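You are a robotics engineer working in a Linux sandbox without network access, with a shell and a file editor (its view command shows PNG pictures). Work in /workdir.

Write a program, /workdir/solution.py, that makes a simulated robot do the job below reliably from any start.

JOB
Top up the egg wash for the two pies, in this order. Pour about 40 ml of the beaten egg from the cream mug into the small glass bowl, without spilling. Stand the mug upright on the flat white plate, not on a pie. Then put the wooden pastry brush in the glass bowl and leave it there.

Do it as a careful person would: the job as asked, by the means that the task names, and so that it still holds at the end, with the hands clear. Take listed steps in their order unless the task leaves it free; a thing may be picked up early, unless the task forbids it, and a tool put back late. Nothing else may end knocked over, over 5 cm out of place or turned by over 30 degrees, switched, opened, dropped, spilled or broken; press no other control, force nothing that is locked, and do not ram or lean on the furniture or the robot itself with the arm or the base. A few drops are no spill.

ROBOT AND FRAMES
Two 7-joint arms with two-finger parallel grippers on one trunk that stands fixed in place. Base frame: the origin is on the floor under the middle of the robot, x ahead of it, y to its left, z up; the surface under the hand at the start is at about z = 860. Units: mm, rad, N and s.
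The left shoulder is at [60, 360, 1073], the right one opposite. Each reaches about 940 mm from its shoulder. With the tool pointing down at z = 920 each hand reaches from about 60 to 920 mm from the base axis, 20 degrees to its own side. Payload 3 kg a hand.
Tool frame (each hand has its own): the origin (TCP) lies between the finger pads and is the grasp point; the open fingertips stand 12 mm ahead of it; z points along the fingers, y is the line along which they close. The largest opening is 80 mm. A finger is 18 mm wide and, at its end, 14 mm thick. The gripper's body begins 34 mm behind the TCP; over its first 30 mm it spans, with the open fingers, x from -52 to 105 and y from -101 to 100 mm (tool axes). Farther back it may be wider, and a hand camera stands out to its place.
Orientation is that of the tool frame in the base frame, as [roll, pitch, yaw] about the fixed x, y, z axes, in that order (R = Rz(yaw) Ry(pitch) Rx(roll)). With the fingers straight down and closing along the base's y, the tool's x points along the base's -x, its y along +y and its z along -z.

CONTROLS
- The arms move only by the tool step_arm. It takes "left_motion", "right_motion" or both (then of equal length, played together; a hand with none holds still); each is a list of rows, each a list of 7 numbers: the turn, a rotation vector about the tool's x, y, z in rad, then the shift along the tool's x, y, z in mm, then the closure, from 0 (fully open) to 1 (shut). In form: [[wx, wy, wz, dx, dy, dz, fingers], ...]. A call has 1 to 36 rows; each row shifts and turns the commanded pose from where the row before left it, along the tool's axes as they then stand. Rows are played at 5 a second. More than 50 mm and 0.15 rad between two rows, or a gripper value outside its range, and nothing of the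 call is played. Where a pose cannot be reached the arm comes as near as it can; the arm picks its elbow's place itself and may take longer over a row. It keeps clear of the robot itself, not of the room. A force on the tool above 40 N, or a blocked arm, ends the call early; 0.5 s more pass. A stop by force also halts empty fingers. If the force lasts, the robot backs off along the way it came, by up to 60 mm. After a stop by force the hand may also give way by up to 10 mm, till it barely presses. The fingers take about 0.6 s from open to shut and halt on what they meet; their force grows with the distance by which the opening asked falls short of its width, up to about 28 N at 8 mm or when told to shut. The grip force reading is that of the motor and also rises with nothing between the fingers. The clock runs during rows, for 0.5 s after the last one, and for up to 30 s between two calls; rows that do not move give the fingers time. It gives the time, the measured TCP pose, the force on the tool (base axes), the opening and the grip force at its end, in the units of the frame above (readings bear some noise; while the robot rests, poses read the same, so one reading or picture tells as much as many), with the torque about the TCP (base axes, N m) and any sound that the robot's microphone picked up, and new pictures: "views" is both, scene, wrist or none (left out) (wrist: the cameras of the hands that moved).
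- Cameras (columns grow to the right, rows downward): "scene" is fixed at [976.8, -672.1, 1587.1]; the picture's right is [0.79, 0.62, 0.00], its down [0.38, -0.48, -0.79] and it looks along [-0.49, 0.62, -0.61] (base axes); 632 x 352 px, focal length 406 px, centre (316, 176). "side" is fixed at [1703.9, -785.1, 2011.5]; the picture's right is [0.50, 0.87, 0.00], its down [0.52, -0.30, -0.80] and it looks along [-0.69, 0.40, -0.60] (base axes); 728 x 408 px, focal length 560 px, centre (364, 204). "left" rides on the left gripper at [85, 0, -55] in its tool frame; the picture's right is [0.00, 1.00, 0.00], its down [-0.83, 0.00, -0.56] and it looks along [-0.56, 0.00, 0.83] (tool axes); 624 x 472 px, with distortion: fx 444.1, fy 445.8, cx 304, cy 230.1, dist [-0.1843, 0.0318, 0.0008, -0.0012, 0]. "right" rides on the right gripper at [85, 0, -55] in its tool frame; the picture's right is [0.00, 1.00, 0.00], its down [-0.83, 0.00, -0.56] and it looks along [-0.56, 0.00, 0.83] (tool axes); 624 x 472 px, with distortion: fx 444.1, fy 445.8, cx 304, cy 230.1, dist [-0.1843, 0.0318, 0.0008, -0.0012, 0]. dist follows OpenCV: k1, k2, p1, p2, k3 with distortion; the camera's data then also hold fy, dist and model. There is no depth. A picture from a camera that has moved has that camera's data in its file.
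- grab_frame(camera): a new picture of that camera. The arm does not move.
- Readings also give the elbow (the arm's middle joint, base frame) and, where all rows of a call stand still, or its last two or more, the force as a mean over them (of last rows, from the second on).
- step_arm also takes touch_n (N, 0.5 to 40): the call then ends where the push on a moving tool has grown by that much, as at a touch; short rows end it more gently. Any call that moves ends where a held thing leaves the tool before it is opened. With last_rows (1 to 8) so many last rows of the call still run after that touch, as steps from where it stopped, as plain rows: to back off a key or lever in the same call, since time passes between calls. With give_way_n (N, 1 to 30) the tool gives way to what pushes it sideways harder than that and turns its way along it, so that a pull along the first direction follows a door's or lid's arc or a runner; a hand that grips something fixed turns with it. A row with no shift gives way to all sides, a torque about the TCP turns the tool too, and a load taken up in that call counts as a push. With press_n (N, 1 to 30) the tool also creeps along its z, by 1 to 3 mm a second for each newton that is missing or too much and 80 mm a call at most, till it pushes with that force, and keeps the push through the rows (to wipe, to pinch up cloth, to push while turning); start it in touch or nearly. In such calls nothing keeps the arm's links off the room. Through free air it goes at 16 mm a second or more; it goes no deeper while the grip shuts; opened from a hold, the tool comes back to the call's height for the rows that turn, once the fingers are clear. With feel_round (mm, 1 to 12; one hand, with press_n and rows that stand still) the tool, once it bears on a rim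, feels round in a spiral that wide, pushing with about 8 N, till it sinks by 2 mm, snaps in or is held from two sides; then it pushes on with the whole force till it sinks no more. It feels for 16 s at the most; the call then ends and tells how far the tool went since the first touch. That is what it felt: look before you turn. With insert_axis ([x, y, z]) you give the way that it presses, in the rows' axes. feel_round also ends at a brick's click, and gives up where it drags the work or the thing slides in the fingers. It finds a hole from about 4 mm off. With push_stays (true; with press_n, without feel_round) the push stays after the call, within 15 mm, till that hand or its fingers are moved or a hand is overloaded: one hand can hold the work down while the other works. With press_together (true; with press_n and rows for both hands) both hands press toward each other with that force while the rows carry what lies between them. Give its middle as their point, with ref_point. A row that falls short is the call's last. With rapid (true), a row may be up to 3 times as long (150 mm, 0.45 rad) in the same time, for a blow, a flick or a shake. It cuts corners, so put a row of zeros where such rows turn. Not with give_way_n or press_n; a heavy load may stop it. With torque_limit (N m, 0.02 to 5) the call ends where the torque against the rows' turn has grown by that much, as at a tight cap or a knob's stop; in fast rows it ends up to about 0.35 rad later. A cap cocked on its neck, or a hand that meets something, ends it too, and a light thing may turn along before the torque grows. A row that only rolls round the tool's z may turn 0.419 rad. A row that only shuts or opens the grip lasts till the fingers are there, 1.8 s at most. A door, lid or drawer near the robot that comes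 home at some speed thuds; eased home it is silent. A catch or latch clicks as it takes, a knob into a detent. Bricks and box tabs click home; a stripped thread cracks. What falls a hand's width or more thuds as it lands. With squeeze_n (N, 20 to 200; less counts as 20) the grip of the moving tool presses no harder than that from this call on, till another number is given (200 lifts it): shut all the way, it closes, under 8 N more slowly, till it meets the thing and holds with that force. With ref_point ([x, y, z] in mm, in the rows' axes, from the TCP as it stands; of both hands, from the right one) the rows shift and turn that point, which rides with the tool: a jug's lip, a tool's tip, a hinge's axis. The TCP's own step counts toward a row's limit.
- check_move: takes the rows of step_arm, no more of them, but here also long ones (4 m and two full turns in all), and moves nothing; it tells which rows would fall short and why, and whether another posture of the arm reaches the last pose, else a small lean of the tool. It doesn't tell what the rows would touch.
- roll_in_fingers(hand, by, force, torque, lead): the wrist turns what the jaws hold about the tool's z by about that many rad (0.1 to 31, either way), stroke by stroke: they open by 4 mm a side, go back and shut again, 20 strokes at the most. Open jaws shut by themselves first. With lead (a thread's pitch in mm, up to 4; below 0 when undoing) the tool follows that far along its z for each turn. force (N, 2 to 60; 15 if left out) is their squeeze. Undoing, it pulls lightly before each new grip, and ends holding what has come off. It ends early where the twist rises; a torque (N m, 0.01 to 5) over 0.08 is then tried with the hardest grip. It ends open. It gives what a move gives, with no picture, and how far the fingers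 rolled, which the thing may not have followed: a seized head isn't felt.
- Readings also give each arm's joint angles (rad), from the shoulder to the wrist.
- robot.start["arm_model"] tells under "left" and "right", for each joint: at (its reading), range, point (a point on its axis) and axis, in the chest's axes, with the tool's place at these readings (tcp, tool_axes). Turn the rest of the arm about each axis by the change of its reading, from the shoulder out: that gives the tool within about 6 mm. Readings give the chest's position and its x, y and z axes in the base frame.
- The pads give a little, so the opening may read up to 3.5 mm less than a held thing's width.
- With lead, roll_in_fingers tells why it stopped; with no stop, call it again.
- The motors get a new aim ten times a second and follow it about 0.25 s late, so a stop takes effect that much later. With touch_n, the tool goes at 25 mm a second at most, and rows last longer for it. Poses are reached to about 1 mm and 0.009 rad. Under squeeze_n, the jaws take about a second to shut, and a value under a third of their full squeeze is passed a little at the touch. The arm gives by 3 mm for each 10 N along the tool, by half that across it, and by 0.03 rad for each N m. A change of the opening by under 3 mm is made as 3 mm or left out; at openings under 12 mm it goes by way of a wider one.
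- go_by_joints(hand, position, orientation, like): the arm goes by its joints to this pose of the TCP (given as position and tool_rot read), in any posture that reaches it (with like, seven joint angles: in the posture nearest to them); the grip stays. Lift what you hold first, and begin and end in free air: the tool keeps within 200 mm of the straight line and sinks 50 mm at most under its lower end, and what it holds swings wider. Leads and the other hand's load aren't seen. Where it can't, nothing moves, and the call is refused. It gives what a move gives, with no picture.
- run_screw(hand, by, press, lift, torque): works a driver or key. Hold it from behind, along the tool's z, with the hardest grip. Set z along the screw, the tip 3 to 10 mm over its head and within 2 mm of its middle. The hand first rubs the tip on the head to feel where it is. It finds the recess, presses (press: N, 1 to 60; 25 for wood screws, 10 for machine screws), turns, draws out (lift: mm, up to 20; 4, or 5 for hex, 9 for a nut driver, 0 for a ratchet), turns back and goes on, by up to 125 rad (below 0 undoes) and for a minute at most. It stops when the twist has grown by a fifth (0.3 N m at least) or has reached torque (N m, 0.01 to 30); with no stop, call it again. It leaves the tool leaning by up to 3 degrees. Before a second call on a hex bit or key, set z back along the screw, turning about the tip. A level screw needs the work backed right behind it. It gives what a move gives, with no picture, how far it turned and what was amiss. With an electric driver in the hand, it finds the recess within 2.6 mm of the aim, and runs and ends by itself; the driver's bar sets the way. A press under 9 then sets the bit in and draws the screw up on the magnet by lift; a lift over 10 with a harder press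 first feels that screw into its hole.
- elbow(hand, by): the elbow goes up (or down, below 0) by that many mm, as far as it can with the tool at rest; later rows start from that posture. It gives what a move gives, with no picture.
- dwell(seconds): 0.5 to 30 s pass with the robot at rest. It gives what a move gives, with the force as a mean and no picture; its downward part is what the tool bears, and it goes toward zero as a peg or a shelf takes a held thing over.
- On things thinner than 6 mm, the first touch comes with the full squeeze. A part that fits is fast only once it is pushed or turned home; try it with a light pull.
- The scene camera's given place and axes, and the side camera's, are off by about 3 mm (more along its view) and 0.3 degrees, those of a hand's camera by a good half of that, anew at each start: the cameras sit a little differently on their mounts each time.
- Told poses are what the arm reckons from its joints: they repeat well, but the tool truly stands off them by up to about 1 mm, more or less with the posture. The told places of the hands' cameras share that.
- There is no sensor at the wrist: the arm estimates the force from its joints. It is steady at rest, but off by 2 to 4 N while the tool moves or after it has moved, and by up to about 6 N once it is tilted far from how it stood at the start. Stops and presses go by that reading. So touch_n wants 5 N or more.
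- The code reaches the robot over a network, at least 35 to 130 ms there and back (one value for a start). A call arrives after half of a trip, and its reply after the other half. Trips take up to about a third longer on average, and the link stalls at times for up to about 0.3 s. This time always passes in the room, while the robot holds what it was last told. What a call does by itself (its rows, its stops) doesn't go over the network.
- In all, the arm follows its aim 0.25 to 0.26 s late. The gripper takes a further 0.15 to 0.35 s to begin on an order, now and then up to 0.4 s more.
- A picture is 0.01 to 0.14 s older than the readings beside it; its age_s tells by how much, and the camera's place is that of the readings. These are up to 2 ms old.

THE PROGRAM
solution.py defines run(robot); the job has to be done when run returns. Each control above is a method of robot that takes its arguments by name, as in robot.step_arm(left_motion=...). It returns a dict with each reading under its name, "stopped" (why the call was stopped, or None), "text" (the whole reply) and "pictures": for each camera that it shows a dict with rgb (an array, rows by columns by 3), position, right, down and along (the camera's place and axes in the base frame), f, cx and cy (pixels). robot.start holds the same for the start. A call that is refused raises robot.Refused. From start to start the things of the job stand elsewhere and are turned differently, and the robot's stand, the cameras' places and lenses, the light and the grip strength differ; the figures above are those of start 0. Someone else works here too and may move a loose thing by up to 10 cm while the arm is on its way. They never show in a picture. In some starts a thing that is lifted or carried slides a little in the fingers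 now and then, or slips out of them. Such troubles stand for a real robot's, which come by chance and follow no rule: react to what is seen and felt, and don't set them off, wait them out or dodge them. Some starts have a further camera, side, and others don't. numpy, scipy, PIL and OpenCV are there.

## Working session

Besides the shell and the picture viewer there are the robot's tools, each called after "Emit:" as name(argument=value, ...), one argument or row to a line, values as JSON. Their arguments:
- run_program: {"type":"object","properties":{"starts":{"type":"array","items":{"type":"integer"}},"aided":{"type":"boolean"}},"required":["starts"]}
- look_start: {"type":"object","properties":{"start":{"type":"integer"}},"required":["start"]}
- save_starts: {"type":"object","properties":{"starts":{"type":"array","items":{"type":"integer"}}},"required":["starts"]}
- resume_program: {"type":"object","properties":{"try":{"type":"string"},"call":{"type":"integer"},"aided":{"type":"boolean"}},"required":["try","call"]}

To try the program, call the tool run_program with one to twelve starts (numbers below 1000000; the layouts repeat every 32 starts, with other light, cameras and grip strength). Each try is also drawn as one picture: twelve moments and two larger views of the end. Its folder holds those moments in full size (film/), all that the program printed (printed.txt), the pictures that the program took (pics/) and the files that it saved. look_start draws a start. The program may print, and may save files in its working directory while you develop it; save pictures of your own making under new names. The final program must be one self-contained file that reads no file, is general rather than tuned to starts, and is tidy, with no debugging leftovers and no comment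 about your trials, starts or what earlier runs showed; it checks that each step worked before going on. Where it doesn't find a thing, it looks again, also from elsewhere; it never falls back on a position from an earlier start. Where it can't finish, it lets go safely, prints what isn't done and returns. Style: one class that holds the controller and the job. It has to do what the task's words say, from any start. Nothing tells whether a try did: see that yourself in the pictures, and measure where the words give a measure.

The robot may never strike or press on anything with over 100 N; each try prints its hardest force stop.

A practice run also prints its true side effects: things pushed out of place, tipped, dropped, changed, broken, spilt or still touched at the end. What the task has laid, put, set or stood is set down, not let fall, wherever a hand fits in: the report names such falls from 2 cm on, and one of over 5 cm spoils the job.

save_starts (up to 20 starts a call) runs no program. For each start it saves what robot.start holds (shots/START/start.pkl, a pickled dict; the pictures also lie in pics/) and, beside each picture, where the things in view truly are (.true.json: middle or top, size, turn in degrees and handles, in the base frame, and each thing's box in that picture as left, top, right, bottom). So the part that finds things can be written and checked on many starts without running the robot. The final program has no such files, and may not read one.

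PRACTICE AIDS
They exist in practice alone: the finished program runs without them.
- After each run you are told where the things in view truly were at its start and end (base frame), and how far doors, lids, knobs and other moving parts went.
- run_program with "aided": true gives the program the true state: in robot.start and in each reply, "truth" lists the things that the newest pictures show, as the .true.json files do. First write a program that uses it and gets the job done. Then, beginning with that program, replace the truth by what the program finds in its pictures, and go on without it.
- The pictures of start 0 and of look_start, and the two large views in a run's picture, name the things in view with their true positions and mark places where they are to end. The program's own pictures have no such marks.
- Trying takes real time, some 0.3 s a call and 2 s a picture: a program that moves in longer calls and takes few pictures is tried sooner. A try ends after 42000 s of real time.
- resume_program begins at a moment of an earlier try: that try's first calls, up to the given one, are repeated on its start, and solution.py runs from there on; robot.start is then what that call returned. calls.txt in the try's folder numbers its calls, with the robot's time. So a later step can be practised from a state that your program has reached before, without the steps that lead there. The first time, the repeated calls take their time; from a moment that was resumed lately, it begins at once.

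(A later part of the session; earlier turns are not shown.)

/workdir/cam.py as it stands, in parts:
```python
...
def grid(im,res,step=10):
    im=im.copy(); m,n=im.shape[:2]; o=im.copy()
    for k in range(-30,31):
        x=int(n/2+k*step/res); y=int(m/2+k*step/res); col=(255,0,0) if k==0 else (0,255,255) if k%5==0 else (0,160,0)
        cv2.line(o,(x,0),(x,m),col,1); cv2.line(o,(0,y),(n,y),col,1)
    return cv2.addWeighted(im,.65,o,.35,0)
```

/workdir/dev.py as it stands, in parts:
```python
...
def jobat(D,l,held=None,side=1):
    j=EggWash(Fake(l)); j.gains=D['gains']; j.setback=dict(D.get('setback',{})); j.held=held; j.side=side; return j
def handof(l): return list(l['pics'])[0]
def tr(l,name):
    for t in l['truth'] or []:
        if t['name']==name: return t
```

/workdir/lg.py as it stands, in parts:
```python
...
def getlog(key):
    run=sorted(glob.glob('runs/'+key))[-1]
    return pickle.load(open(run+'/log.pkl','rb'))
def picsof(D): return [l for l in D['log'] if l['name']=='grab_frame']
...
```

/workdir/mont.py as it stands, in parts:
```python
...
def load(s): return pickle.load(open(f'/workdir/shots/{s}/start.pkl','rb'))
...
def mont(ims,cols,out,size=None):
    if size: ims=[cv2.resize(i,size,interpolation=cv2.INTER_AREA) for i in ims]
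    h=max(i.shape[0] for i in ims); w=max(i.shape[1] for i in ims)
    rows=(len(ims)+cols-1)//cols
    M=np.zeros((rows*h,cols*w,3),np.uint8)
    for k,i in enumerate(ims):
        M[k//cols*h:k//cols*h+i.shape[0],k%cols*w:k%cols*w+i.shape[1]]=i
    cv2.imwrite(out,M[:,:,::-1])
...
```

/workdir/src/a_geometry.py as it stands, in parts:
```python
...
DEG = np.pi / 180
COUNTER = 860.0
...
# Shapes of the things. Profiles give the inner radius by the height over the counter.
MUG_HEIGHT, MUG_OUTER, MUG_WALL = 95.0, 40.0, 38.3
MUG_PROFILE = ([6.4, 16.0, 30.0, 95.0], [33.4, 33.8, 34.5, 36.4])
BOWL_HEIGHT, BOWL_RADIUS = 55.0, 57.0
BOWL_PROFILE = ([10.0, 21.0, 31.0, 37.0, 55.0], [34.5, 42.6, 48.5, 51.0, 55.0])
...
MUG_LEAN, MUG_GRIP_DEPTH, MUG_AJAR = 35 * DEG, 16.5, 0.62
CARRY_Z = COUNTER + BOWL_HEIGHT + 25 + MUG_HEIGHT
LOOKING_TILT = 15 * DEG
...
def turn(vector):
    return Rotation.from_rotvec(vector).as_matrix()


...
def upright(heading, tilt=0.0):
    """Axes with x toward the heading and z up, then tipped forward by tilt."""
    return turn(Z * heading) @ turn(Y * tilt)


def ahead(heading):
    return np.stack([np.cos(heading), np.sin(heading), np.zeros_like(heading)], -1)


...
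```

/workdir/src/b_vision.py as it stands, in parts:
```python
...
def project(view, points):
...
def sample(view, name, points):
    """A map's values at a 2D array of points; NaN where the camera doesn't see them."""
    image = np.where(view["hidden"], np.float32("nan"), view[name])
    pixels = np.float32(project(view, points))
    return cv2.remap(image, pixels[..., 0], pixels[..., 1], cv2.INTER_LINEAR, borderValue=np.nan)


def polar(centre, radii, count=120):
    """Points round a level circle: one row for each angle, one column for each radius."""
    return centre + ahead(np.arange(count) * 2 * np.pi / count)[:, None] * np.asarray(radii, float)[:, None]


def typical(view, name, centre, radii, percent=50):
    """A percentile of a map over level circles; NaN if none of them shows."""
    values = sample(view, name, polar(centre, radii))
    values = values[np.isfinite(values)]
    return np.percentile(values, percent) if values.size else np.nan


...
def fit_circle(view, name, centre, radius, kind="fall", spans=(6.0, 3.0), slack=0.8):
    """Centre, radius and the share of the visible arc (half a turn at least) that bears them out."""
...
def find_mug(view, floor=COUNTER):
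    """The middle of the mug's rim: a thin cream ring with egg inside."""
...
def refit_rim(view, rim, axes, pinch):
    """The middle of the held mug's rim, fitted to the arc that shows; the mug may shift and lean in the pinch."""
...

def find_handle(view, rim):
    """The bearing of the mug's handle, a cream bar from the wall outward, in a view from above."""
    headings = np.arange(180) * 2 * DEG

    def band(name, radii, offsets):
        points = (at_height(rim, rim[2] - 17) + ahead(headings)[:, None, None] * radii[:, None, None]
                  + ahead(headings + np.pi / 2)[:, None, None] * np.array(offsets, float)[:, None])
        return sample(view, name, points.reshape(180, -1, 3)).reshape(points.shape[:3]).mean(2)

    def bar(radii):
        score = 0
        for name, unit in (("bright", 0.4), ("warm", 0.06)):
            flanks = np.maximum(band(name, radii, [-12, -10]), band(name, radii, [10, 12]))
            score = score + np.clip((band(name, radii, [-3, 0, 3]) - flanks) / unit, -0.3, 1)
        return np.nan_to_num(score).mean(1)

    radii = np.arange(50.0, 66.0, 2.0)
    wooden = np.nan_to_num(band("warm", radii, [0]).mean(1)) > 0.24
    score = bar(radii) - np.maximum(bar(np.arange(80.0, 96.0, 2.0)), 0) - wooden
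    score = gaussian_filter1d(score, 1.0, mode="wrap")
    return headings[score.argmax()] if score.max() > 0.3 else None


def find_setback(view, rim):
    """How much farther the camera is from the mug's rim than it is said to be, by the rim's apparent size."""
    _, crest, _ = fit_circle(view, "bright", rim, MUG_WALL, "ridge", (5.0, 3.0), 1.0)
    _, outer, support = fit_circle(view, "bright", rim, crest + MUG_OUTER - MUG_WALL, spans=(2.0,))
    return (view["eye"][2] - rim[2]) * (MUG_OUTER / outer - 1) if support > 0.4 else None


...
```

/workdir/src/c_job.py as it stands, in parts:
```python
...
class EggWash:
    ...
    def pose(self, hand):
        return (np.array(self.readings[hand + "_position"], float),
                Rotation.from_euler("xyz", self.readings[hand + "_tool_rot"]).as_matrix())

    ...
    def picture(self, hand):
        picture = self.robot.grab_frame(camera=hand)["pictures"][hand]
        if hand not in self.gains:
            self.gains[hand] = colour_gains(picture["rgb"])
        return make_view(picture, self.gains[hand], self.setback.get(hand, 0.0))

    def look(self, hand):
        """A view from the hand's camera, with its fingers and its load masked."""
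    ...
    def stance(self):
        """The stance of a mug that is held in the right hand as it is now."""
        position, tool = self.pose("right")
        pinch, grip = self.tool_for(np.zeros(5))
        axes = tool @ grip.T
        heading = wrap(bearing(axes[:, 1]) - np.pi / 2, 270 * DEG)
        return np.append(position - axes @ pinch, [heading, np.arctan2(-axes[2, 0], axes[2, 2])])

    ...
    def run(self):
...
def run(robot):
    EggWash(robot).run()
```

```bash
cd /workdir && cat trk.py t14.py dev.py mk.sh dbg.py t13.py ev.py lg.py
```

```text
MUG_FOOT = (37.3, 86.0)
def find_droop(view, pinch, tool, side, sag):
    """How far the held mug has pivoted back in the pinch: the lean that puts its foot's outline on an edge."""
    roll, droop = (grid.ravel() * DEG for grid in np.meshgrid(np.arange(-3, 12), np.arange(-2, 36, 0.5)))
    frames = tool @ (upright(np.pi, MUG_LEAN) @ TOOL_DOWN).T @ turn(np.outer(side * roll, X) - np.outer(droop, Y))
    foot = np.array([0, -side * MUG_WALL, MUG_GRIP_DEPTH - sag - MUG_FOOT[1]])
    arc = ahead(side * np.arange(10, 76, 5) * DEG)
    inside, outside = (pinch + (foot + arc * (MUG_FOOT[0] + d)) @ frames.transpose(0, 2, 1) for d in (-1, 1))
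    step = sum(np.abs(sample(view, name, inside) - sample(view, name, outside)) / unit
               for name, unit in (("bright", 0.3), ("warm", 0.1)))
    score = np.nan_to_num(np.tanh(step)).mean(1)
    k = score.argmax()
    far = np.abs(droop - droop[k]) > 4 * DEG
    return droop[k] / DEG, roll[k] / DEG, score[k], score[far].max()
from dev import *
exec(open('trk.py').read())
from multiprocessing import Pool
def one(run):
    D=pickle.load(open(run+'/log.pkl','rb')); rows=[]
    if 'setback' not in D:
        l=[l for l in picsof(D) if l['tag']=='pour/take_mug/home_in/look'][-1]
        v=jobat(D,l).look('right'); D['setback']={'right':find_setback(v,find_mug(v))}
    sag0=0 if run[5:8]>='025' else 4.5
    for l in picsof(D):
        t=tr(l,'mug')
        if not(t and 2.5<l['rd']['right_finger_gap']<10 and handof(l)=='right') or 'measure_sag' in l['tag']: continue
        if 'trickle' in l['tag'] and l['n']%4>1: continue
        j=jobat(D,l); j.sag=sag0; out=[]
        for side in (1,-1):
            j.side=side; s=j.stance(); A=upright(*s[3:]); out.append((np.linalg.norm(s[:3]-A[:,2]*47.5-np.array(t['centre'])),side,s,A))
        _,side,s,A=min(out,key=lambda o:o[0]); p,R=j.pose('right')
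        off=A.T@(np.array(t['centre'])-s[:3]+A[:,2]*47.5)
        r=find_droop(j.picture('right'),p,R,side,sag0+max(0,-off[2]-2))
        true=s[4]/DEG-t['tilt'] if s[4]>50*DEG else np.nan
        rows.append((run[5:],l['n'],l['tag'][-18:],s[4]/DEG,t['tilt'],true,r))
    return rows
if __name__=='__main__':
    runs=sorted(sum([glob.glob('runs/'+k) for k in sys.argv[1:]],[]))
    RR=Pool(2).map(one,[r for r in runs if r!='runs/022_start37']); R=sum(RR,[]); pickle.dump(R,open('t14.pkl','wb'))
    e=np.array([r[6][0]-r[5] for r in R if np.isfinite(r[5])]); print(len(e),'err mean %.1f sd %.1f max %.1f'%(e.mean(),e.std(),abs(e).max()))
    for rows in RR:
        print(rows[0][0],' '.join(('%.0f'%r[6][0] if np.isfinite(r[5]) else '[%.0f/%.0f s%.2f,%.2f]'%r[6])+('(%.0f)'%r[5] if abs(r[6][0]-r[5])>2.5 else '') for r in rows)[:260])
import pickle,glob,sys,time
exec(open('/workdir/src/a_geometry.py').read()+'\n'+open('/workdir/src/b_vision.py').read()+'\n'+open('/workdir/src/c_job.py').read())
from lg import getlog,picsof
from mont import mont
np.set_printoptions(precision=2,suppress=True,linewidth=200)
class Fake:
    def __init__(s,l): s.start=l['rd']; s.l=l
    def grab_frame(s,camera): return {'pictures':s.l['pics']}
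def jobat(D,l,held=None,side=1):
    j=EggWash(Fake(l)); j.gains=D['gains']; j.setback=dict(D.get('setback',{})); j.held=held; j.side=side; return j
def handof(l): return list(l['pics'])[0]
def tr(l,name):
    for t in l['truth'] or []:
        if t['name']==name: return t
#!/bin/bash
cd /workdir
(cat src/a_geometry.py; echo; echo; cat src/b_vision.py; echo; echo; cat src/c_job.py; for f in "$@"; do cat $f; done) > solution.py
python -m py_compile solution.py && python -m pyflakes solution.py 2>/dev/null
true


import pickle, sys, traceback
np.set_printoptions(precision=1, suppress=True, linewidth=200)
NOTES = open('notes.txt', 'w')
def note(*a): print(SPY[0].n, *a, file=NOTES, flush=True)
SPY = []
class Spy:
    def __init__(s, robot):
        s.r = robot; s.start = robot.start; s.Refused = robot.Refused; s.log = []; s.n = 0; s.last = robot.start
    def __getattr__(s, name):
        f = getattr(s.r, name)
        def call(**k):
            r = f(**k); s.n += 1
            fr = sys._getframe(1); chain = []
            while fr and fr.f_code.co_name != 'run':
                chain.append(fr.f_code.co_name); fr = fr.f_back
            if 'left_position' in r: s.last = r
            s.log.append(dict(n=s.n, name=name, tag='/'.join(c for c in chain[::-1] if c not in ('follow', 'picture', '<lambda>', 'attempt')), args=k,
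                              pics=r.get('pictures'), truth=r.get('truth'), text=r.get('text'),
                              rd={a: b for a, b in s.last.items() if a not in ('pictures', 'arm_model', 'truth', 'text')}))
            return r
        return call
def run(robot):
    spy = Spy(robot); job = EggWash(spy); SPY.append(spy)
    try:
        job.run()
    except Exception:
        traceback.print_exc(file=sys.stdout)
    finally:
        pickle.dump(dict(log=spy.log, gains=job.gains, setback=job.setback, truth0=robot.start.get('truth')), open('log.pkl', 'wb'))
from dev import *
for key in sys.argv[1:]:
    D=getlog(key); print(key); last=None
    for l in picsof(D):
        t=tr(l,'mug'); b=tr(l,'glass bowl')
        if t and l['rd']['right_finger_gap']<10:
            j=jobat(D,l); out=[]
            for side in (1,-1):
                j.side=side; s=j.stance(); A=upright(*s[3:]); out.append((np.linalg.norm(s[:3]-A[:,2]*47.5-np.array(t['centre'])),side,s,A))
            _,side,s,A=min(out,key=lambda o:o[0])
            if 'trickle' in l['tag'] and l['n']%12>1 and last==l['tag']: continue
            last=l['tag']
            print(l['n'],l['rd']['time'],l['tag'][-22:],side,'cmd %.0f true'%(s[4]/DEG),t['tilt'],'off',np.round(A.T@(np.array(t['centre'])-s[:3]+A[:,2]*47.5)),'gap',l['rd']['right_finger_gap'],l['rd']['right_grasp_force'],b and b['centre'][:2])
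"""events by truth: moved things, in-hand pose"""
from dev import *
for run in sorted(glob.glob('runs/'+sys.argv[1]+'_*')):
    D=pickle.load(open(run+'/log.pkl','rb')); last={t['name']:(0,np.array(t['centre'])) for t in D['truth0'] or []}
    print('==',run)
    ref={}
    for l in picsof(D):
        for t in l['truth'] or []:
            n=t['name']; c=np.array(t['centre'])
            if n=='meat pie': continue
            hand={'mug':'right','pastry brush':'left'}.get(n)
            inhand=hand and l['rd'][hand+'_grasp_force']>8 and l['rd'][hand+'_finger_gap']>2
            if inhand:
                p,R=jobat(D,l).pose(hand); loc=R.T@(c-p)
                if n not in ref: ref[n]=loc
                elif np.linalg.norm(loc-ref[n])>(6 if n=='mug' else 3): print('  slide',l['n'],l['tag'],n,loc-ref[n],t['tilt'],l['rd'][hand+'_finger_gap']); ref[n]=loc
                last.pop(n,None)
            else:
                ref.pop(n,None)
                if n in last and np.linalg.norm(last[n][1]-c)>6: print('  moved',last[n][0],l['n'],l['tag'],n,c-last[n][1],t['yaw'])
                last[n]=(l['n'],c)
    N=open(run+'/notes.txt').read().splitlines()
    for i,x in enumerate(N):
        if ' pool ' in x or 'setback' in x or ' rim ' in x: 
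            pr=[y for y in N[max(0,i-2):i] if 'amount' in y]
            print('  ',x[:110],pr[-1][-32:] if pr else '')
import sys,pickle,glob,os
import numpy as np,cv2
from mont import mont
def getlog(key):
    run=sorted(glob.glob('runs/'+key))[-1]
    return pickle.load(open(run+'/log.pkl','rb'))
def picsof(D): return [l for l in D['log'] if l['name']=='grab_frame']
if __name__=='__main__':
    D=getlog(sys.argv[1]); P=picsof(D)
    if len(sys.argv)==2:
        last=None
        for l in P:
            if l['tag']!=last: print(l['n'],l['tag'],l['rd']['time'])
            last=l['tag']
    else:
        ims=[]
        for a in sys.argv[2:]:
            l=[l for l in P if l['n']>=int(a)][0]
            im=list(l['pics'].values())[0]['rgb'].copy(); cv2.putText(im,f"{l['n']} {l['tag'][-40:]}",(5,20),0,0.6,(255,0,0),2); ims.append(im)
        mont(ims,3 if len(ims)<=6 else 4,'v/a.png',None if len(ims)<=6 else (468,354))
```

```bash
cd /workdir && cp -r src src_v2 && cat > t16.py <<'EOF'
"""replay: refit_rim slide + droop on each held picture vs truth, sequential state"""
from dev import *
from multiprocessing import Pool
FOOT=[37.3,86.0]
def find_droop(view, pinch, axes, foot, side):
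    roll, droop = (grid.ravel() * DEG for grid in np.meshgrid(np.arange(-3, 12), np.arange(-4, 36, 0.5)))
    frames = axes @ turn(np.outer(side * roll, X) - np.outer(droop, Y))
    arc = ahead(side * np.arange(10, 76, 5) * DEG)
    inside, outside = (pinch + (foot + arc * (FOOT[0] + d)) @ frames.transpose(0, 2, 1) for d in (-1, 1))
    step = sum(np.abs(sample(view, name, inside) - sample(view, name, outside)) / unit
               for name, unit in (("bright", 0.3), ("warm", 0.1)))
    score = np.nan_to_num(np.tanh(step)).mean(1)
    k=score.argmax()
    return droop[k], roll[k], score[k]
def one(run):
    D=pickle.load(open(run+'/log.pkl','rb')); rows=[]
    if 'setback' not in D:
        l=[l for l in picsof(D) if l['tag']=='pour/take_mug/home_in/look'][-1]
        v=jobat(D,l).look('right'); D['setback']={'right':find_setback(v,find_mug(v))}
    sag0=0 if run[5:8]>='025' else 4.5
    sag,droop,side=sag0,0,None
    for l in picsof(D):
        t=tr(l,'mug')
        if not(t and 2.5<l['rd']['right_finger_gap']<10 and handof(l)=='right'): continue
        if l['tag'].endswith('take_mug'): sag,droop,side=sag0,0,None
        j=jobat(D,l); j.sag=sag0
        if side is None:
            out=[]
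            for sd in (1,-1):
                j.side=sd; s=j.stance(); A=upright(*s[3:]); out.append((np.linalg.norm(s[:3]-A[:,2]*47.5-np.array(t['centre'])),sd))
            side=min(out)[1]
        j.side=side; s=j.stance(); A0=upright(*s[3:]); p,R=j.pose('right'); v=j.picture('right')
        A=A0@turn(-Y*droop)
        rim0=p-A@np.array([0,side*MUG_WALL,sag-MUG_GRIP_DEPTH])
        t0=time.time()
        rim=refit_rim(v,rim0,A,p)
        slide=np.nan if rim is None else (rim0-rim)@A[:,2]
        meas=sag+slide
        if abs(slide)>3 and -3<sag+slide<40: sag+=slide
        d,r,sc=find_droop(v,p,A0,np.array([0,-side*MUG_WALL,MUG_GRIP_DEPTH-sag-FOOT[1]]),side)
        if sc>0.7 and abs(d-2.3*DEG-droop)>4*DEG: droop=d-2.3*DEG
        dt=time.time()-t0
        A=A0@turn(-Y*droop)
        c=p-A@np.array([0,side*MUG_WALL,sag-MUG_GRIP_DEPTH+47.5])
        off=A.T@(np.array(t['centre'])-c)
        rows.append((run[5:],l['n'],l['tag'][-18:],s[4]/DEG,t['tilt'],meas,sag,d/DEG-2.3,r/DEG,sc,droop/DEG,off,dt))
    return rows
if __name__=='__main__':
    runs=sorted(sum([glob.glob('runs/'+k) for k in sys.argv[1:]],[]))
    RR=Pool(2).map(one,[r for r in runs if r!='runs/022_start37']); pickle.dump(RR,open('t16.pkl','wb'))
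    for rows in RR:
        print('==',rows[0][0],len(rows),'dt %.2f'%np.mean([r[-1] for r in rows]),'nan',sum(np.isnan(r[5]) for r in rows),'max off',np.abs([r[11] for r in rows]).max(0).round())
        last=None
        for r in rows:
            if last is None or (r[6],r[10])!=last:
                if last is not None: print('   %d %s cmd %.0f true %.0f sagmeas %.1f sag %.1f d %.1f roll %.0f sc %.2f droop %.1f'%r[1:11],r[11].round())
                last=(r[6],r[10])
EOF
time python t16.py '025_*' '022_*'
```

```text
== 022_start30 26 dt 0.02 nan 1 max off [ 3. 16.  4.]
   50 pour/trickle/look cmd 67 true 66 sagmeas 1.4 sag 1.4 d 3.7 roll 3 sc 0.98 droop 0.0 [ 2. 15. -3.]
   66 pour/trickle/look cmd 74 true 73 sagmeas 4.7 sag 4.7 d 1.7 roll 9 sc 0.97 droop 0.0 [ 2. 15.  0.]
== 022_start31 25 dt 0.02 nan 2 max off [ 3. 16.  3.]
== 022_start32 25 dt 0.02 nan 1 max off [ 2. 15.  6.]
   28 pour/home_in/look cmd 15 true 15 sagmeas 4.5 sag 4.5 d -2.3 roll 6 sc 0.88 droop 0.0 [ -2. -14.  -2.]
   56 pour/trickle/look cmd 68 true 67 sagmeas 0.2 sag 0.2 d -0.8 roll 6 sc 0.98 droop 0.0 [ -2. -14.  -6.]
   58 pour/trickle/look cmd 69 true 68 sagmeas 5.5 sag 5.5 d -1.3 roll 5 sc 0.98 droop 0.0 [ -2. -14.  -1.]
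== 022_start33 26 dt 0.02 nan 2 max off [ 9. 15.  8.]
   52 pour/trickle/look cmd 71 true 70 sagmeas -1.0 sag -1.0 d 0.2 roll 4 sc 0.97 droop 0.0 [ -1. -14.  -7.]
   64 pour/trickle/look cmd 76 true 75 sagmeas nan sag -1.0 d 4.7 roll 2 sc 0.92 droop 4.7 [ -4. -14.  -7.]
   66 pour/trickle/look cmd 76 true 75 sagmeas nan sag -1.0 d 11.7 roll 9 sc 0.94 droop 11.7 [ -9. -14.  -6.]
   68 pour/trickle/look cmd 76 true 75 sagmeas 0.7 sag -1.0 d -0.3 roll 5 sc 0.93 droop -0.3 [ -1. -14.  -7.]
   73 pour/home_in/look cmd 15 true 14 sagmeas 3.6 sag 3.6 d 0.7 roll 4 sc 0.88 droop -0.3 [ -1. -14.  -3.]
== 022_start36 24 dt 0.02 nan 3 max off [ 2. 16.  6.]
   49 pour/trickle/look cmd 69 true 69 sagmeas 7.6 sag 7.6 d -0.3 roll 3 sc 0.97 droop 0.0 [  1. -15.   1.]
   55 pour/trickle/look cmd 72 true 72 sagmeas 12.6 sag 12.6 d -0.3 roll 3 sc 0.97 droop 0.0 [  2. -15.   6.]
   68 pour/home_in/look cmd 15 true 13 sagmeas 5.6 sag 5.6 d 3.2 roll 3 sc 0.84 droop 0.0 [  2. -15.  -2.]
== 022_start38 28 dt 0.02 nan 4 max off [ 9. 16.  6.]
   27 pour/home_in/look cmd 15 true 13 sagmeas 8.4 sag 8.4 d 1.7 roll 2 sc 0.87 droop 0.0 [  4. -15.  -2.]
   81 d_mug/home_in/look cmd -0 true 5 sagmeas 16.1 sag 16.1 d -6.3 roll -3 sc 0.43 droop 0.0 [  9. -14.  -6.]
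== 022_start39 43 dt 0.04 nan 12 max off [ 8. 15.  5.]
   28 pour/home_in/look cmd 15 true 8 sagmeas 8.4 sag 8.4 d 6.2 roll 6 sc 0.99 droop 6.2 [ 7. 13. -3.]
== 022_start40 26 dt 0.02 nan 4 max off [ 2. 15.  5.]
   27 pour/home_in/look cmd 15 true 14 sagmeas 5.6 sag 5.6 d 1.2 roll 3 sc 0.99 droop 0.0 [-1. 14. -1.]
   41 pour/trickle/look cmd 63 true 62 sagmeas 2.4 sag 2.4 d 0.7 roll 4 sc 1.00 droop 0.0 [-1. 14. -5.]
== 022_start41 24 dt 0.02 nan 1 max off [10. 15.  9.]
   32 pour/trickle/look cmd 56 true 55 sagmeas 3.4 sag 3.4 d 0.7 roll 3 sc 1.00 droop 0.0 [ 9. 14. -3.]
   44 pour/trickle/look cmd 61 true 61 sagmeas -2.1 sag -2.1 d 1.2 roll 3 sc 1.00 droop 0.0 [ 9. 15. -8.]
   69 pour/home_in/look cmd 15 true 14 sagmeas 3.8 sag 3.8 d 1.2 roll 3 sc 0.98 droop 0.0 [ 9. 14. -2.]
== 022_start42 24 dt 0.02 nan 0 max off [ 3. 16.  2.]
== 022_start43 28 dt 0.02 nan 5 max off [ 4. 16.  9.]
   27 pour/home_in/look cmd 15 true 13 sagmeas 6.0 sag 6.0 d 2.2 roll 5 sc 0.98 droop 0.0 [ 3. 14. -2.]
   31 pour/trickle/look cmd 60 true 58 sagmeas 2.8 sag 2.8 d 3.7 roll 4 sc 1.00 droop 0.0 [ 4. 15. -4.]
   35 pour/trickle/look cmd 62 true 60 sagmeas -1.0 sag -1.0 d 4.2 roll 4 sc 1.00 droop 4.2 [-0. 15. -9.]
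   59 pour/trickle/look cmd 74 true 72 sagmeas 3.1 sag 3.1 d 3.2 roll 4 sc 0.97 droop 4.2 [ 1. 15. -4.]
   81 d_mug/home_in/look cmd -0 true 3 sagmeas 6.3 sag 6.3 d -6.3 roll -3 sc 0.46 droop 4.2 [ 1. 15. -2.]
== 025_start16 30 dt 0.02 nan 2 max off [ 2. 16.  4.]
   27 pour/home_in/look cmd 16 true 15 sagmeas -0.2 sag -0.2 d 1.7 roll 3 sc 0.98 droop 0.0 [ 2. 15. -2.]
   33 pour/trickle/look cmd 60 true 54 sagmeas -2.7 sag -0.2 d 6.2 roll 4 sc 1.00 droop 6.2 [ 1. 16. -3.]
== 025_start28 3 dt 0.02 nan 0 max off [ 7. 16.  2.]
   27 pour/home_in/look cmd 15 true 8 sagmeas 30.2 sag 30.2 d -3.3 roll -3 sc 0.98 droop 0.0 [  7. -12.  -2.]
== 025_start37 25 dt 0.02 nan 6 max off [ 1. 16.  2.]
== 025_start38 27 dt 0.02 nan 1 max off [ 5. 16.  3.]
== 025_start39 29 dt 0.02 nan 3 max off [ 9. 15.  5.]
   35 pour/trickle/look cmd 60 true 57 sagmeas 3.3 sag 3.3 d 3.2 roll 6 sc 1.00 droop 0.0 [ 9. 14.  1.]
   45 pour/trickle/look cmd 65 true 62 sagmeas -24.6 sag 3.3 d 4.2 roll 6 sc 1.00 droop 4.2 [ 7. 14.  1.]
   78 pour/home_in/look cmd 15 true 11 sagmeas -0.5 sag -0.5 d 4.2 roll 6 sc 0.99 droop 4.2 [ 7. 13. -4.]
== 025_start44 30 dt 0.02 nan 2 max off [ 5. 16.  7.]
   27 pour/home_in/look cmd 15 true 11 sagmeas 1.7 sag 0.0 d 7.2 roll 4 sc 0.99 droop 7.2 [-1. 15. -7.]
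   28 pour/measure_sag cmd 15 true 11 sagmeas 3.3 sag 3.3 d 7.2 roll 3 sc 0.98 droop 7.2 [-1. 15. -3.]
   67 pour/trickle/look cmd 78 true 73 sagmeas nan sag 3.3 d 11.7 roll 7 sc 0.98 droop 11.7 [-4. 15. -3.]
   69 pour/trickle/look cmd 78 true 74 sagmeas 9.3 sag 9.3 d 12.2 roll 5 sc 0.98 droop 11.7 [-3. 15.  3.]
   71 pour/trickle/look cmd 79 true 74 sagmeas 10.9 sag 9.3 d 5.7 roll 3 sc 0.98 droop 5.7 [ 0. 16.  3.]
   80 pour/home_in/look cmd 15 true 10 sagmeas 3.9 sag 3.9 d 6.7 roll 4 sc 0.98 droop 5.7 [ 0. 16. -2.]
   85 d_mug/home_in/look cmd -0 true 12 sagmeas 7.7 sag 7.7 d 14.2 roll 3 sc 0.49 droop 5.7 [ 5. 15. -4.]
== 025_start45 71 dt 0.02 nan 14 max off [ 8. 16. 19.]
   26 pour/home_in/look cmd 15 true 5 sagmeas 8.1 sag 8.1 d 10.7 roll 5 sc 0.88 droop 10.7 [ -2. -13.  -2.]
   30 pour/trickle/look cmd 56 true 39 sagmeas 9.4 sag 8.1 d 16.7 roll 5 sc 1.00 droop 16.7 [ -1. -14.  -2.]
   40 pour/trickle/look cmd 62 true 43 sagmeas 12.9 sag 12.9 d 17.2 roll 5 sc 1.00 droop 16.7 [ -1. -14.  -0.]
   66 pour/trickle/look cmd 75 true 56 sagmeas 8.8 sag 8.8 d 18.7 roll 5 sc 0.92 droop 16.7 [ -1. -14.  -4.]
   74 pour/trickle/look cmd 78 true 58 sagmeas 5.3 sag 5.3 d 22.7 roll 4 sc 0.92 droop 22.7 [ -4. -14.  -7.]
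   90 pour/trickle/look cmd 87 true 62 sagmeas -2.9 sag -2.9 d 30.7 roll 4 sc 0.92 droop 30.7 [ -6. -15. -15.]
   162 pour/take_mug cmd -0 true 0 sagmeas -1.3 sag 0.0 d 1.7 roll 2 sc 0.99 droop 0.0 [  1. -16.   1.]
   167 pour/home_in/look cmd 15 true 12 sagmeas 3.8 sag 3.8 d 3.2 roll 5 sc 0.90 droop 0.0 [  2. -14.  -2.]
   181 pour/trickle/look cmd 62 true 59 sagmeas 4.0 sag 3.8 d 4.2 roll 4 sc 1.00 droop 4.2 [ -1. -15.  -1.]
   201 pour/trickle/look cmd 72 true 69 sagmeas 7.6 sag 7.6 d 3.7 roll 4 sc 0.97 droop 4.2 [ -1. -14.   2.]
   214 pour/home_in/look cmd 15 true 11 sagmeas 3.8 sag 3.8 d 3.7 roll 4 sc 0.90 droop 4.2 [ -0. -15.   0.]
== 025_start46 24 dt 0.02 nan 1 max off [ 1. 16.  3.]
real	0m10.663s
user	0m18.240s
sys	0m0.359s
```

```bash
cd /workdir && python - <<'EOF'
import re
p='src/a_geometry.py'; s=open(p).read()
s=s.replace("""MUG_PROFILE = (""","""MUG_FOOT, MUG_FOOT_DEPTH = 37.3, 86.0  # radius of its outline from above, and its depth under the rim
MUG_PROFILE = (""",1)
s=s.replace("""CARRY_Z = COUNTER""","""MOST_SAG, MOST_DROOP = 12.0, 10 * DEG  # beyond these the mug is put down and taken anew
CARRY_Z = COUNTER""",1)
open(p,'w').write(s)

p='src/b_vision.py'; s=open(p).read()
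s=s.replace('''def find_handle(view, rim):''','''def find_droop(view, pinch, axes, side, depth):
    """How far the held mug has swung back from these axes: the lean that puts its foot's outline on an edge."""
    roll, droop = (grid.ravel() * DEG for grid in np.meshgrid(np.arange(-3, 12), np.arange(-4, 36, 0.5)))
    frames = (axes @ turn(np.outer(side * roll, X) - np.outer(droop, Y))).transpose(0, 2, 1)
    foot, arc = np.array([0, -side * MUG_WALL, depth - MUG_FOOT_DEPTH]), ahead(side * np.arange(10, 76, 5) * DEG)
    inside, outside = (pinch + (foot + arc * (MUG_FOOT + d)) @ frames for d in (-1, 1))
    step = sum(np.abs(sample(view, name, inside) - sample(view, name, outside)) / unit
               for name, unit in (("bright", 0.3), ("warm", 0.1)))
    score = np.nan_to_num(np.tanh(step)).mean(1)
    return droop[score.argmax()] if score.max() > 0.7 else None


def find_handle(view, rim):''',1)
open(p,'w').write(s)
EOF
cat > t17.py <<'EOF'
from dev import *
from multiprocessing import Pool
import __main__ as M
def one(run):
    D=pickle.load(open(run+'/log.pkl','rb')); rows=[]
    if 'setback' not in D:
        l=[l for l in picsof(D) if l['tag']=='pour/take_mug/home_in/look'][-1]
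        v=jobat(D,l).look('right'); D['setback']={'right':find_setback(v,find_mug(v))}
    sag0=0 if run[5:8]>='025' else 4.5
    side=None
    P=[l for l in picsof(D) if tr(l,'mug') and 2.5<l['rd']['right_finger_gap']<10 and handof(l)=='right']
    for l in P[:12:3]+P[1:2]:
        t=tr(l,'mug')
        j=jobat(D,l); j.sag=sag0
        if side is None:
            out=[]
            for sd in (1,-1):
                j.side=sd; s=j.stance(); A=upright(*s[3:]); out.append((np.linalg.norm(s[:3]-A[:,2]*47.5-np.array(t['centre'])),sd))
            side=min(out)[1]
        j.side=side; s=j.stance(); A0=upright(*s[3:]); p,R=j.pose('right'); v=j.picture('right')
        off=A0.T@(np.array(t['centre'])-s[:3]+A0[:,2]*47.5)
        res=[]
        for fr,fd in G:
            find_droop.__globals__['MUG_FOOT']=fr; find_droop.__globals__['MUG_FOOT_DEPTH']=fd
            d=find_droop(v,p,A0,side,MUG_GRIP_DEPTH-sag0-max(0,-off[2]-2))
            res.append(np.nan if d is None else d/DEG-(s[4]/DEG-t['tilt']))
        if s[4]>50*DEG: rows.append(res)
    return rows
G=[(37.3,86),(37.3,90),(37.3,93),(37.3,95),(36.5,86),(36.5,90),(36,93),(35,90)]
if __name__=='__main__':
    runs=sorted(sum([glob.glob('runs/'+k) for k in sys.argv[1:]],[]))
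    R=np.array(sum(Pool(2).map(one,[r for r in runs if r not in('runs/022_start37','runs/025_start28')]),[]))
    for g,e in zip(G,R.T): print(g,len(e),np.isnan(e).sum(),'mean %.1f sd %.1f max %.1f'%(np.nanmean(e),np.nanstd(e),np.nanmax(abs(e))))
EOF
python t17.py '025_*' '022_*'; python lg.py '025_start28' | tail -30; cat runs/025_start28/printed.txt | head -20
```

```text
(37.3, 86) 54 0 mean 2.1 sd 1.4 max 4.8
(37.3, 90) 54 0 mean 1.7 sd 1.3 max 4.2
(37.3, 93) 54 0 mean 1.5 sd 1.3 max 3.7
(37.3, 95) 54 0 mean 1.3 sd 1.2 max 3.3
(36.5, 86) 54 0 mean 2.5 sd 1.3 max 4.8
(36.5, 90) 54 0 mean 2.1 sd 1.3 max 4.8
(36, 93) 54 0 mean 2.2 sd 1.3 max 4.8
(35, 90) 54 0 mean 3.0 sd 1.4 max 5.8
4 pour/search/look 4.8
11 pour/take_mug/search/look 16.0
13 pour/take_mug/home_in/look 19.0
14 pour/take_mug/look 19.0
21 pour/take_mug 26.0
27 pour/home_in/look 39.4
28 pour/measure_sag 39.4
35 pour/search/look 57.4
44 pour/take_mug/search/look 67.9
72 pour/search/look 97.6
81 pour/take_mug/search/look 108.4
107 pour/search/look 135.0
117 pour/take_mug/search/look 146.0
142 pour/search/look 173.8
152 pour/take_mug/search/look 186.9
177 pour/search/look 214.2
187 pour/take_mug/search/look 227.1
Trouble with pouring 40 ml of egg into the bowl: the mug slipped out of the fingers.
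Trouble with pouring 40 ml of egg into the bowl: the mug is nowhere in sight.
Trouble with pouring 40 ml of egg into the bowl: the right arm fell short of [ 722. -506. 1052.].
Trouble with pouring 40 ml of egg into the bowl: the mug is nowhere in sight.
Trouble with pouring 40 ml of egg into the bowl: the mug is nowhere in sight.
Trouble with pouring 40 ml of egg into the bowl: the mug is nowhere in sight.
Not done: pouring 40 ml of egg into the bowl; standing the mug on the plate; putting the brush in the bowl.
```

```bash
cd /workdir && python - <<'EOF'
from dev import *
D=getlog('025_start28')
ims=[]
for l in picsof(D):
    if l['n']>60 and 'take_mug' in l['tag']:
        v=jobat(D,l).look('right'); r=find_mug(v)
        if r is not None:
            c,rad,sup=fit_circle(v,'bright',r,MUG_WALL,'ridge',(5.0,3.0),1.0); ins=np.arange(4,34,3)
            print(l['n'],r,rad,sup,typical(v,'warm',c,[rad]),[typical(v,'warm',c,ins,q) for q in (10,50,90)],typical(v,'bright',c,[rad]),typical(v,'bright',c,ins))
            im=l['pics']['right']['rgb'].copy()
            for p in project(v,polar(r,[MUG_WALL],40))[:,0]: cv2.circle(im,tuple(np.int32(p)),1,(255,0,0),-1)
            ims.append(im)
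mont(ims,2,'v/a.png',None)
EOF
```

```text
102 [ 684.81 -517.35  955.  ] 38.15282643879697 0.6170212765957447 0.033159778 [np.float32(0.029736541), np.float32(0.1739443), np.float32(0.25620428)] 5.0740786 4.5390253
```

View /workdir/v/a.png

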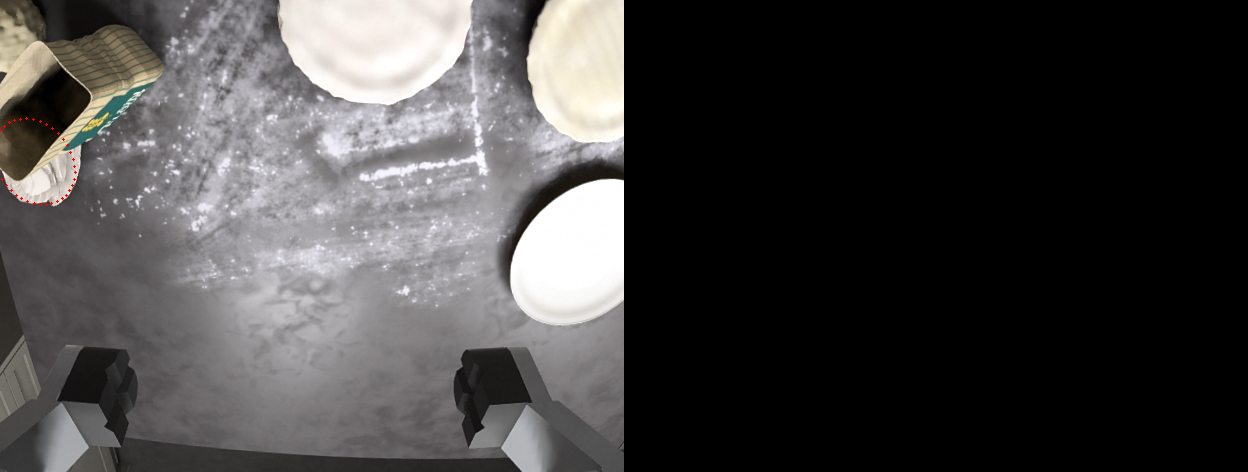

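```bash
cd /workdir && sed -i 's/^MUG_FOOT, MUG_FOOT_DEPTH = .*$//' src/a_geometry.py && python - <<'EOF'
p='src/a_geometry.py'; s=open(p).read()
s=s.replace("MUG_HEIGHT, MUG_OUTER, MUG_WALL = 95.0, 40.0, 38.3\n\n","MUG_HEIGHT, MUG_OUTER, MUG_WALL, MUG_FOOT = 95.0, 40.0, 38.3, 38.0\n")
open(p,'w').write(s)
p='src/b_vision.py'; s=open(p).read()
s=s.replace("depth - MUG_FOOT_DEPTH","depth - MUG_HEIGHT")
open(p,'w').write(s)
EOF
sed -n 15,24p src/a_geometry.py
cat > t18.py <<'EOF'
from dev import *
from multiprocessing import Pool
def one(run):
    D=pickle.load(open(run+'/log.pkl','rb')); rows=[]
    for l in picsof(D):
        if handof(l)!='right': continue
        if l['tag'].endswith(('take_mug/search/look','take_mug/home_in/look','stand_mug/look')) or (l['tag'].endswith('take_mug/look')):
            v=jobat(D,l).look('right'); r=find_mug(v,COUNTER+(6.5 if l['tag'].endswith('stand_mug/look') else 0))
            if r is not None:
                c,rad,sup=fit_circle(v,'bright',r,MUG_WALL,'ridge',(5.0,3.0),1.0); ins=np.arange(4,34,3)
                ring=sample(v,'bright',polar(c,[rad]))
                rows.append((run[5:],l['n'],sup,typical(v,'warm',c,[rad]),*[typical(v,'warm',c,ins,q) for q in (10,50,90)],typical(v,'bright',c,[rad],50)-typical(v,'bright',c,[rad],10),np.isfinite(ring).mean()))
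    return rows
if __name__=='__main__':
    runs=sorted(sum([glob.glob('runs/'+k) for k in sys.argv[1:]],[]))
    R=sum(Pool(2).map(one,runs),[])
    bad=[r for r in R if r[0]=='025_start28' and r[1]==102]; print(bad)
    A=np.array([r[2:] for r in R if r not in bad]); print(len(A)); print(np.percentile(A,[0,2,10,50,90,98,100],axis=0))
EOF
ls runs | cut -c1-3 | uniq -c | tail -8; python t18.py '025_*' '022_*' '021_*' '020_*'
```

```text
RIPPLE = 1.2  # the surface looks this much higher while egg is falling into it

# Shapes of the things. Profiles give the inner radius by the height over the counter.
MUG_HEIGHT, MUG_OUTER, MUG_WALL, MUG_FOOT = 95.0, 40.0, 38.3, 38.0
MUG_PROFILE = ([6.4, 16.0, 30.0, 95.0], [33.4, 33.8, 34.5, 36.4])
BOWL_HEIGHT, BOWL_RADIUS = 55.0, 57.0
BOWL_PROFILE = ([10.0, 21.0, 31.0, 37.0, 55.0], [34.5, 42.6, 48.5, 51.0, 55.0])
PLATE_HEIGHT, PLATE_RADIUS, PLATE_FLOOR = 20.0, 100.0, 6.5
BRUSH_LENGTH, BRUSH_AXIS = 188.0, 8.0

      1 018
      1 019
      1 020
      1 021
     12 022
      1 023
      1 024
      8 025multiprocessing.pool.RemoteTraceback: 
"""
Traceback (most recent call last):
  File "/workdir/t18.py", line 4, in one
    D=pickle.load(open(run+'/log.pkl','rb')); rows=[]
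                  ~~~~^^^^^^^^^^^^^^^^^^^^^
FileNotFoundError: [Errno 2] No such file or directory: 'runs/020_start23/log.pkl'
"""

The above exception was the direct cause of the following exception:

Traceback (most recent call last):
  File "/workdir/t18.py", line 16, in <module>
    R=sum(Pool(2).map(one,runs),[])
          ~~~~~~~~~~~^^^^^^^^^^
FileNotFoundError: [Errno 2] No such file or directory: 'runs/020_start23/log.pkl'
```

```bash
cd /workdir && ls runs/*/log.pkl | cut -c6-8 | uniq -c | tr '\n' ' '; python t18.py '025_*' '022_*'
```

```text
      1 003       1 004       1 006      12 007       1 008       1 010       1 011       1 012       2 013      10 014       8 015      12 022       8 025 [('025_start28', 102, np.float64(0.6170212765957447), np.float32(0.033159778), np.float32(0.029736541), np.float32(0.1739443), np.float32(0.25620428), np.float32(1.8742259), np.float64(0.825))]
119
[[ 0.89 -0.01  0.1   0.33  0.37  0.01  0.78]
 [ 0.94  0.01  0.11  0.34  0.38  0.01  0.79]
 [ 1.    0.03  0.13  0.35  0.39  0.03  0.8 ]
 [ 1.    0.05  0.21  0.38  0.41  0.11  1.  ]
 [ 1.    0.07  0.23  0.39  0.41  0.18  1.  ]
 [ 1.    0.08  0.28  0.39  0.42  0.44  1.  ]
 [ 1.    0.09  0.34  0.39  0.42  0.67  1.  ]]
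```

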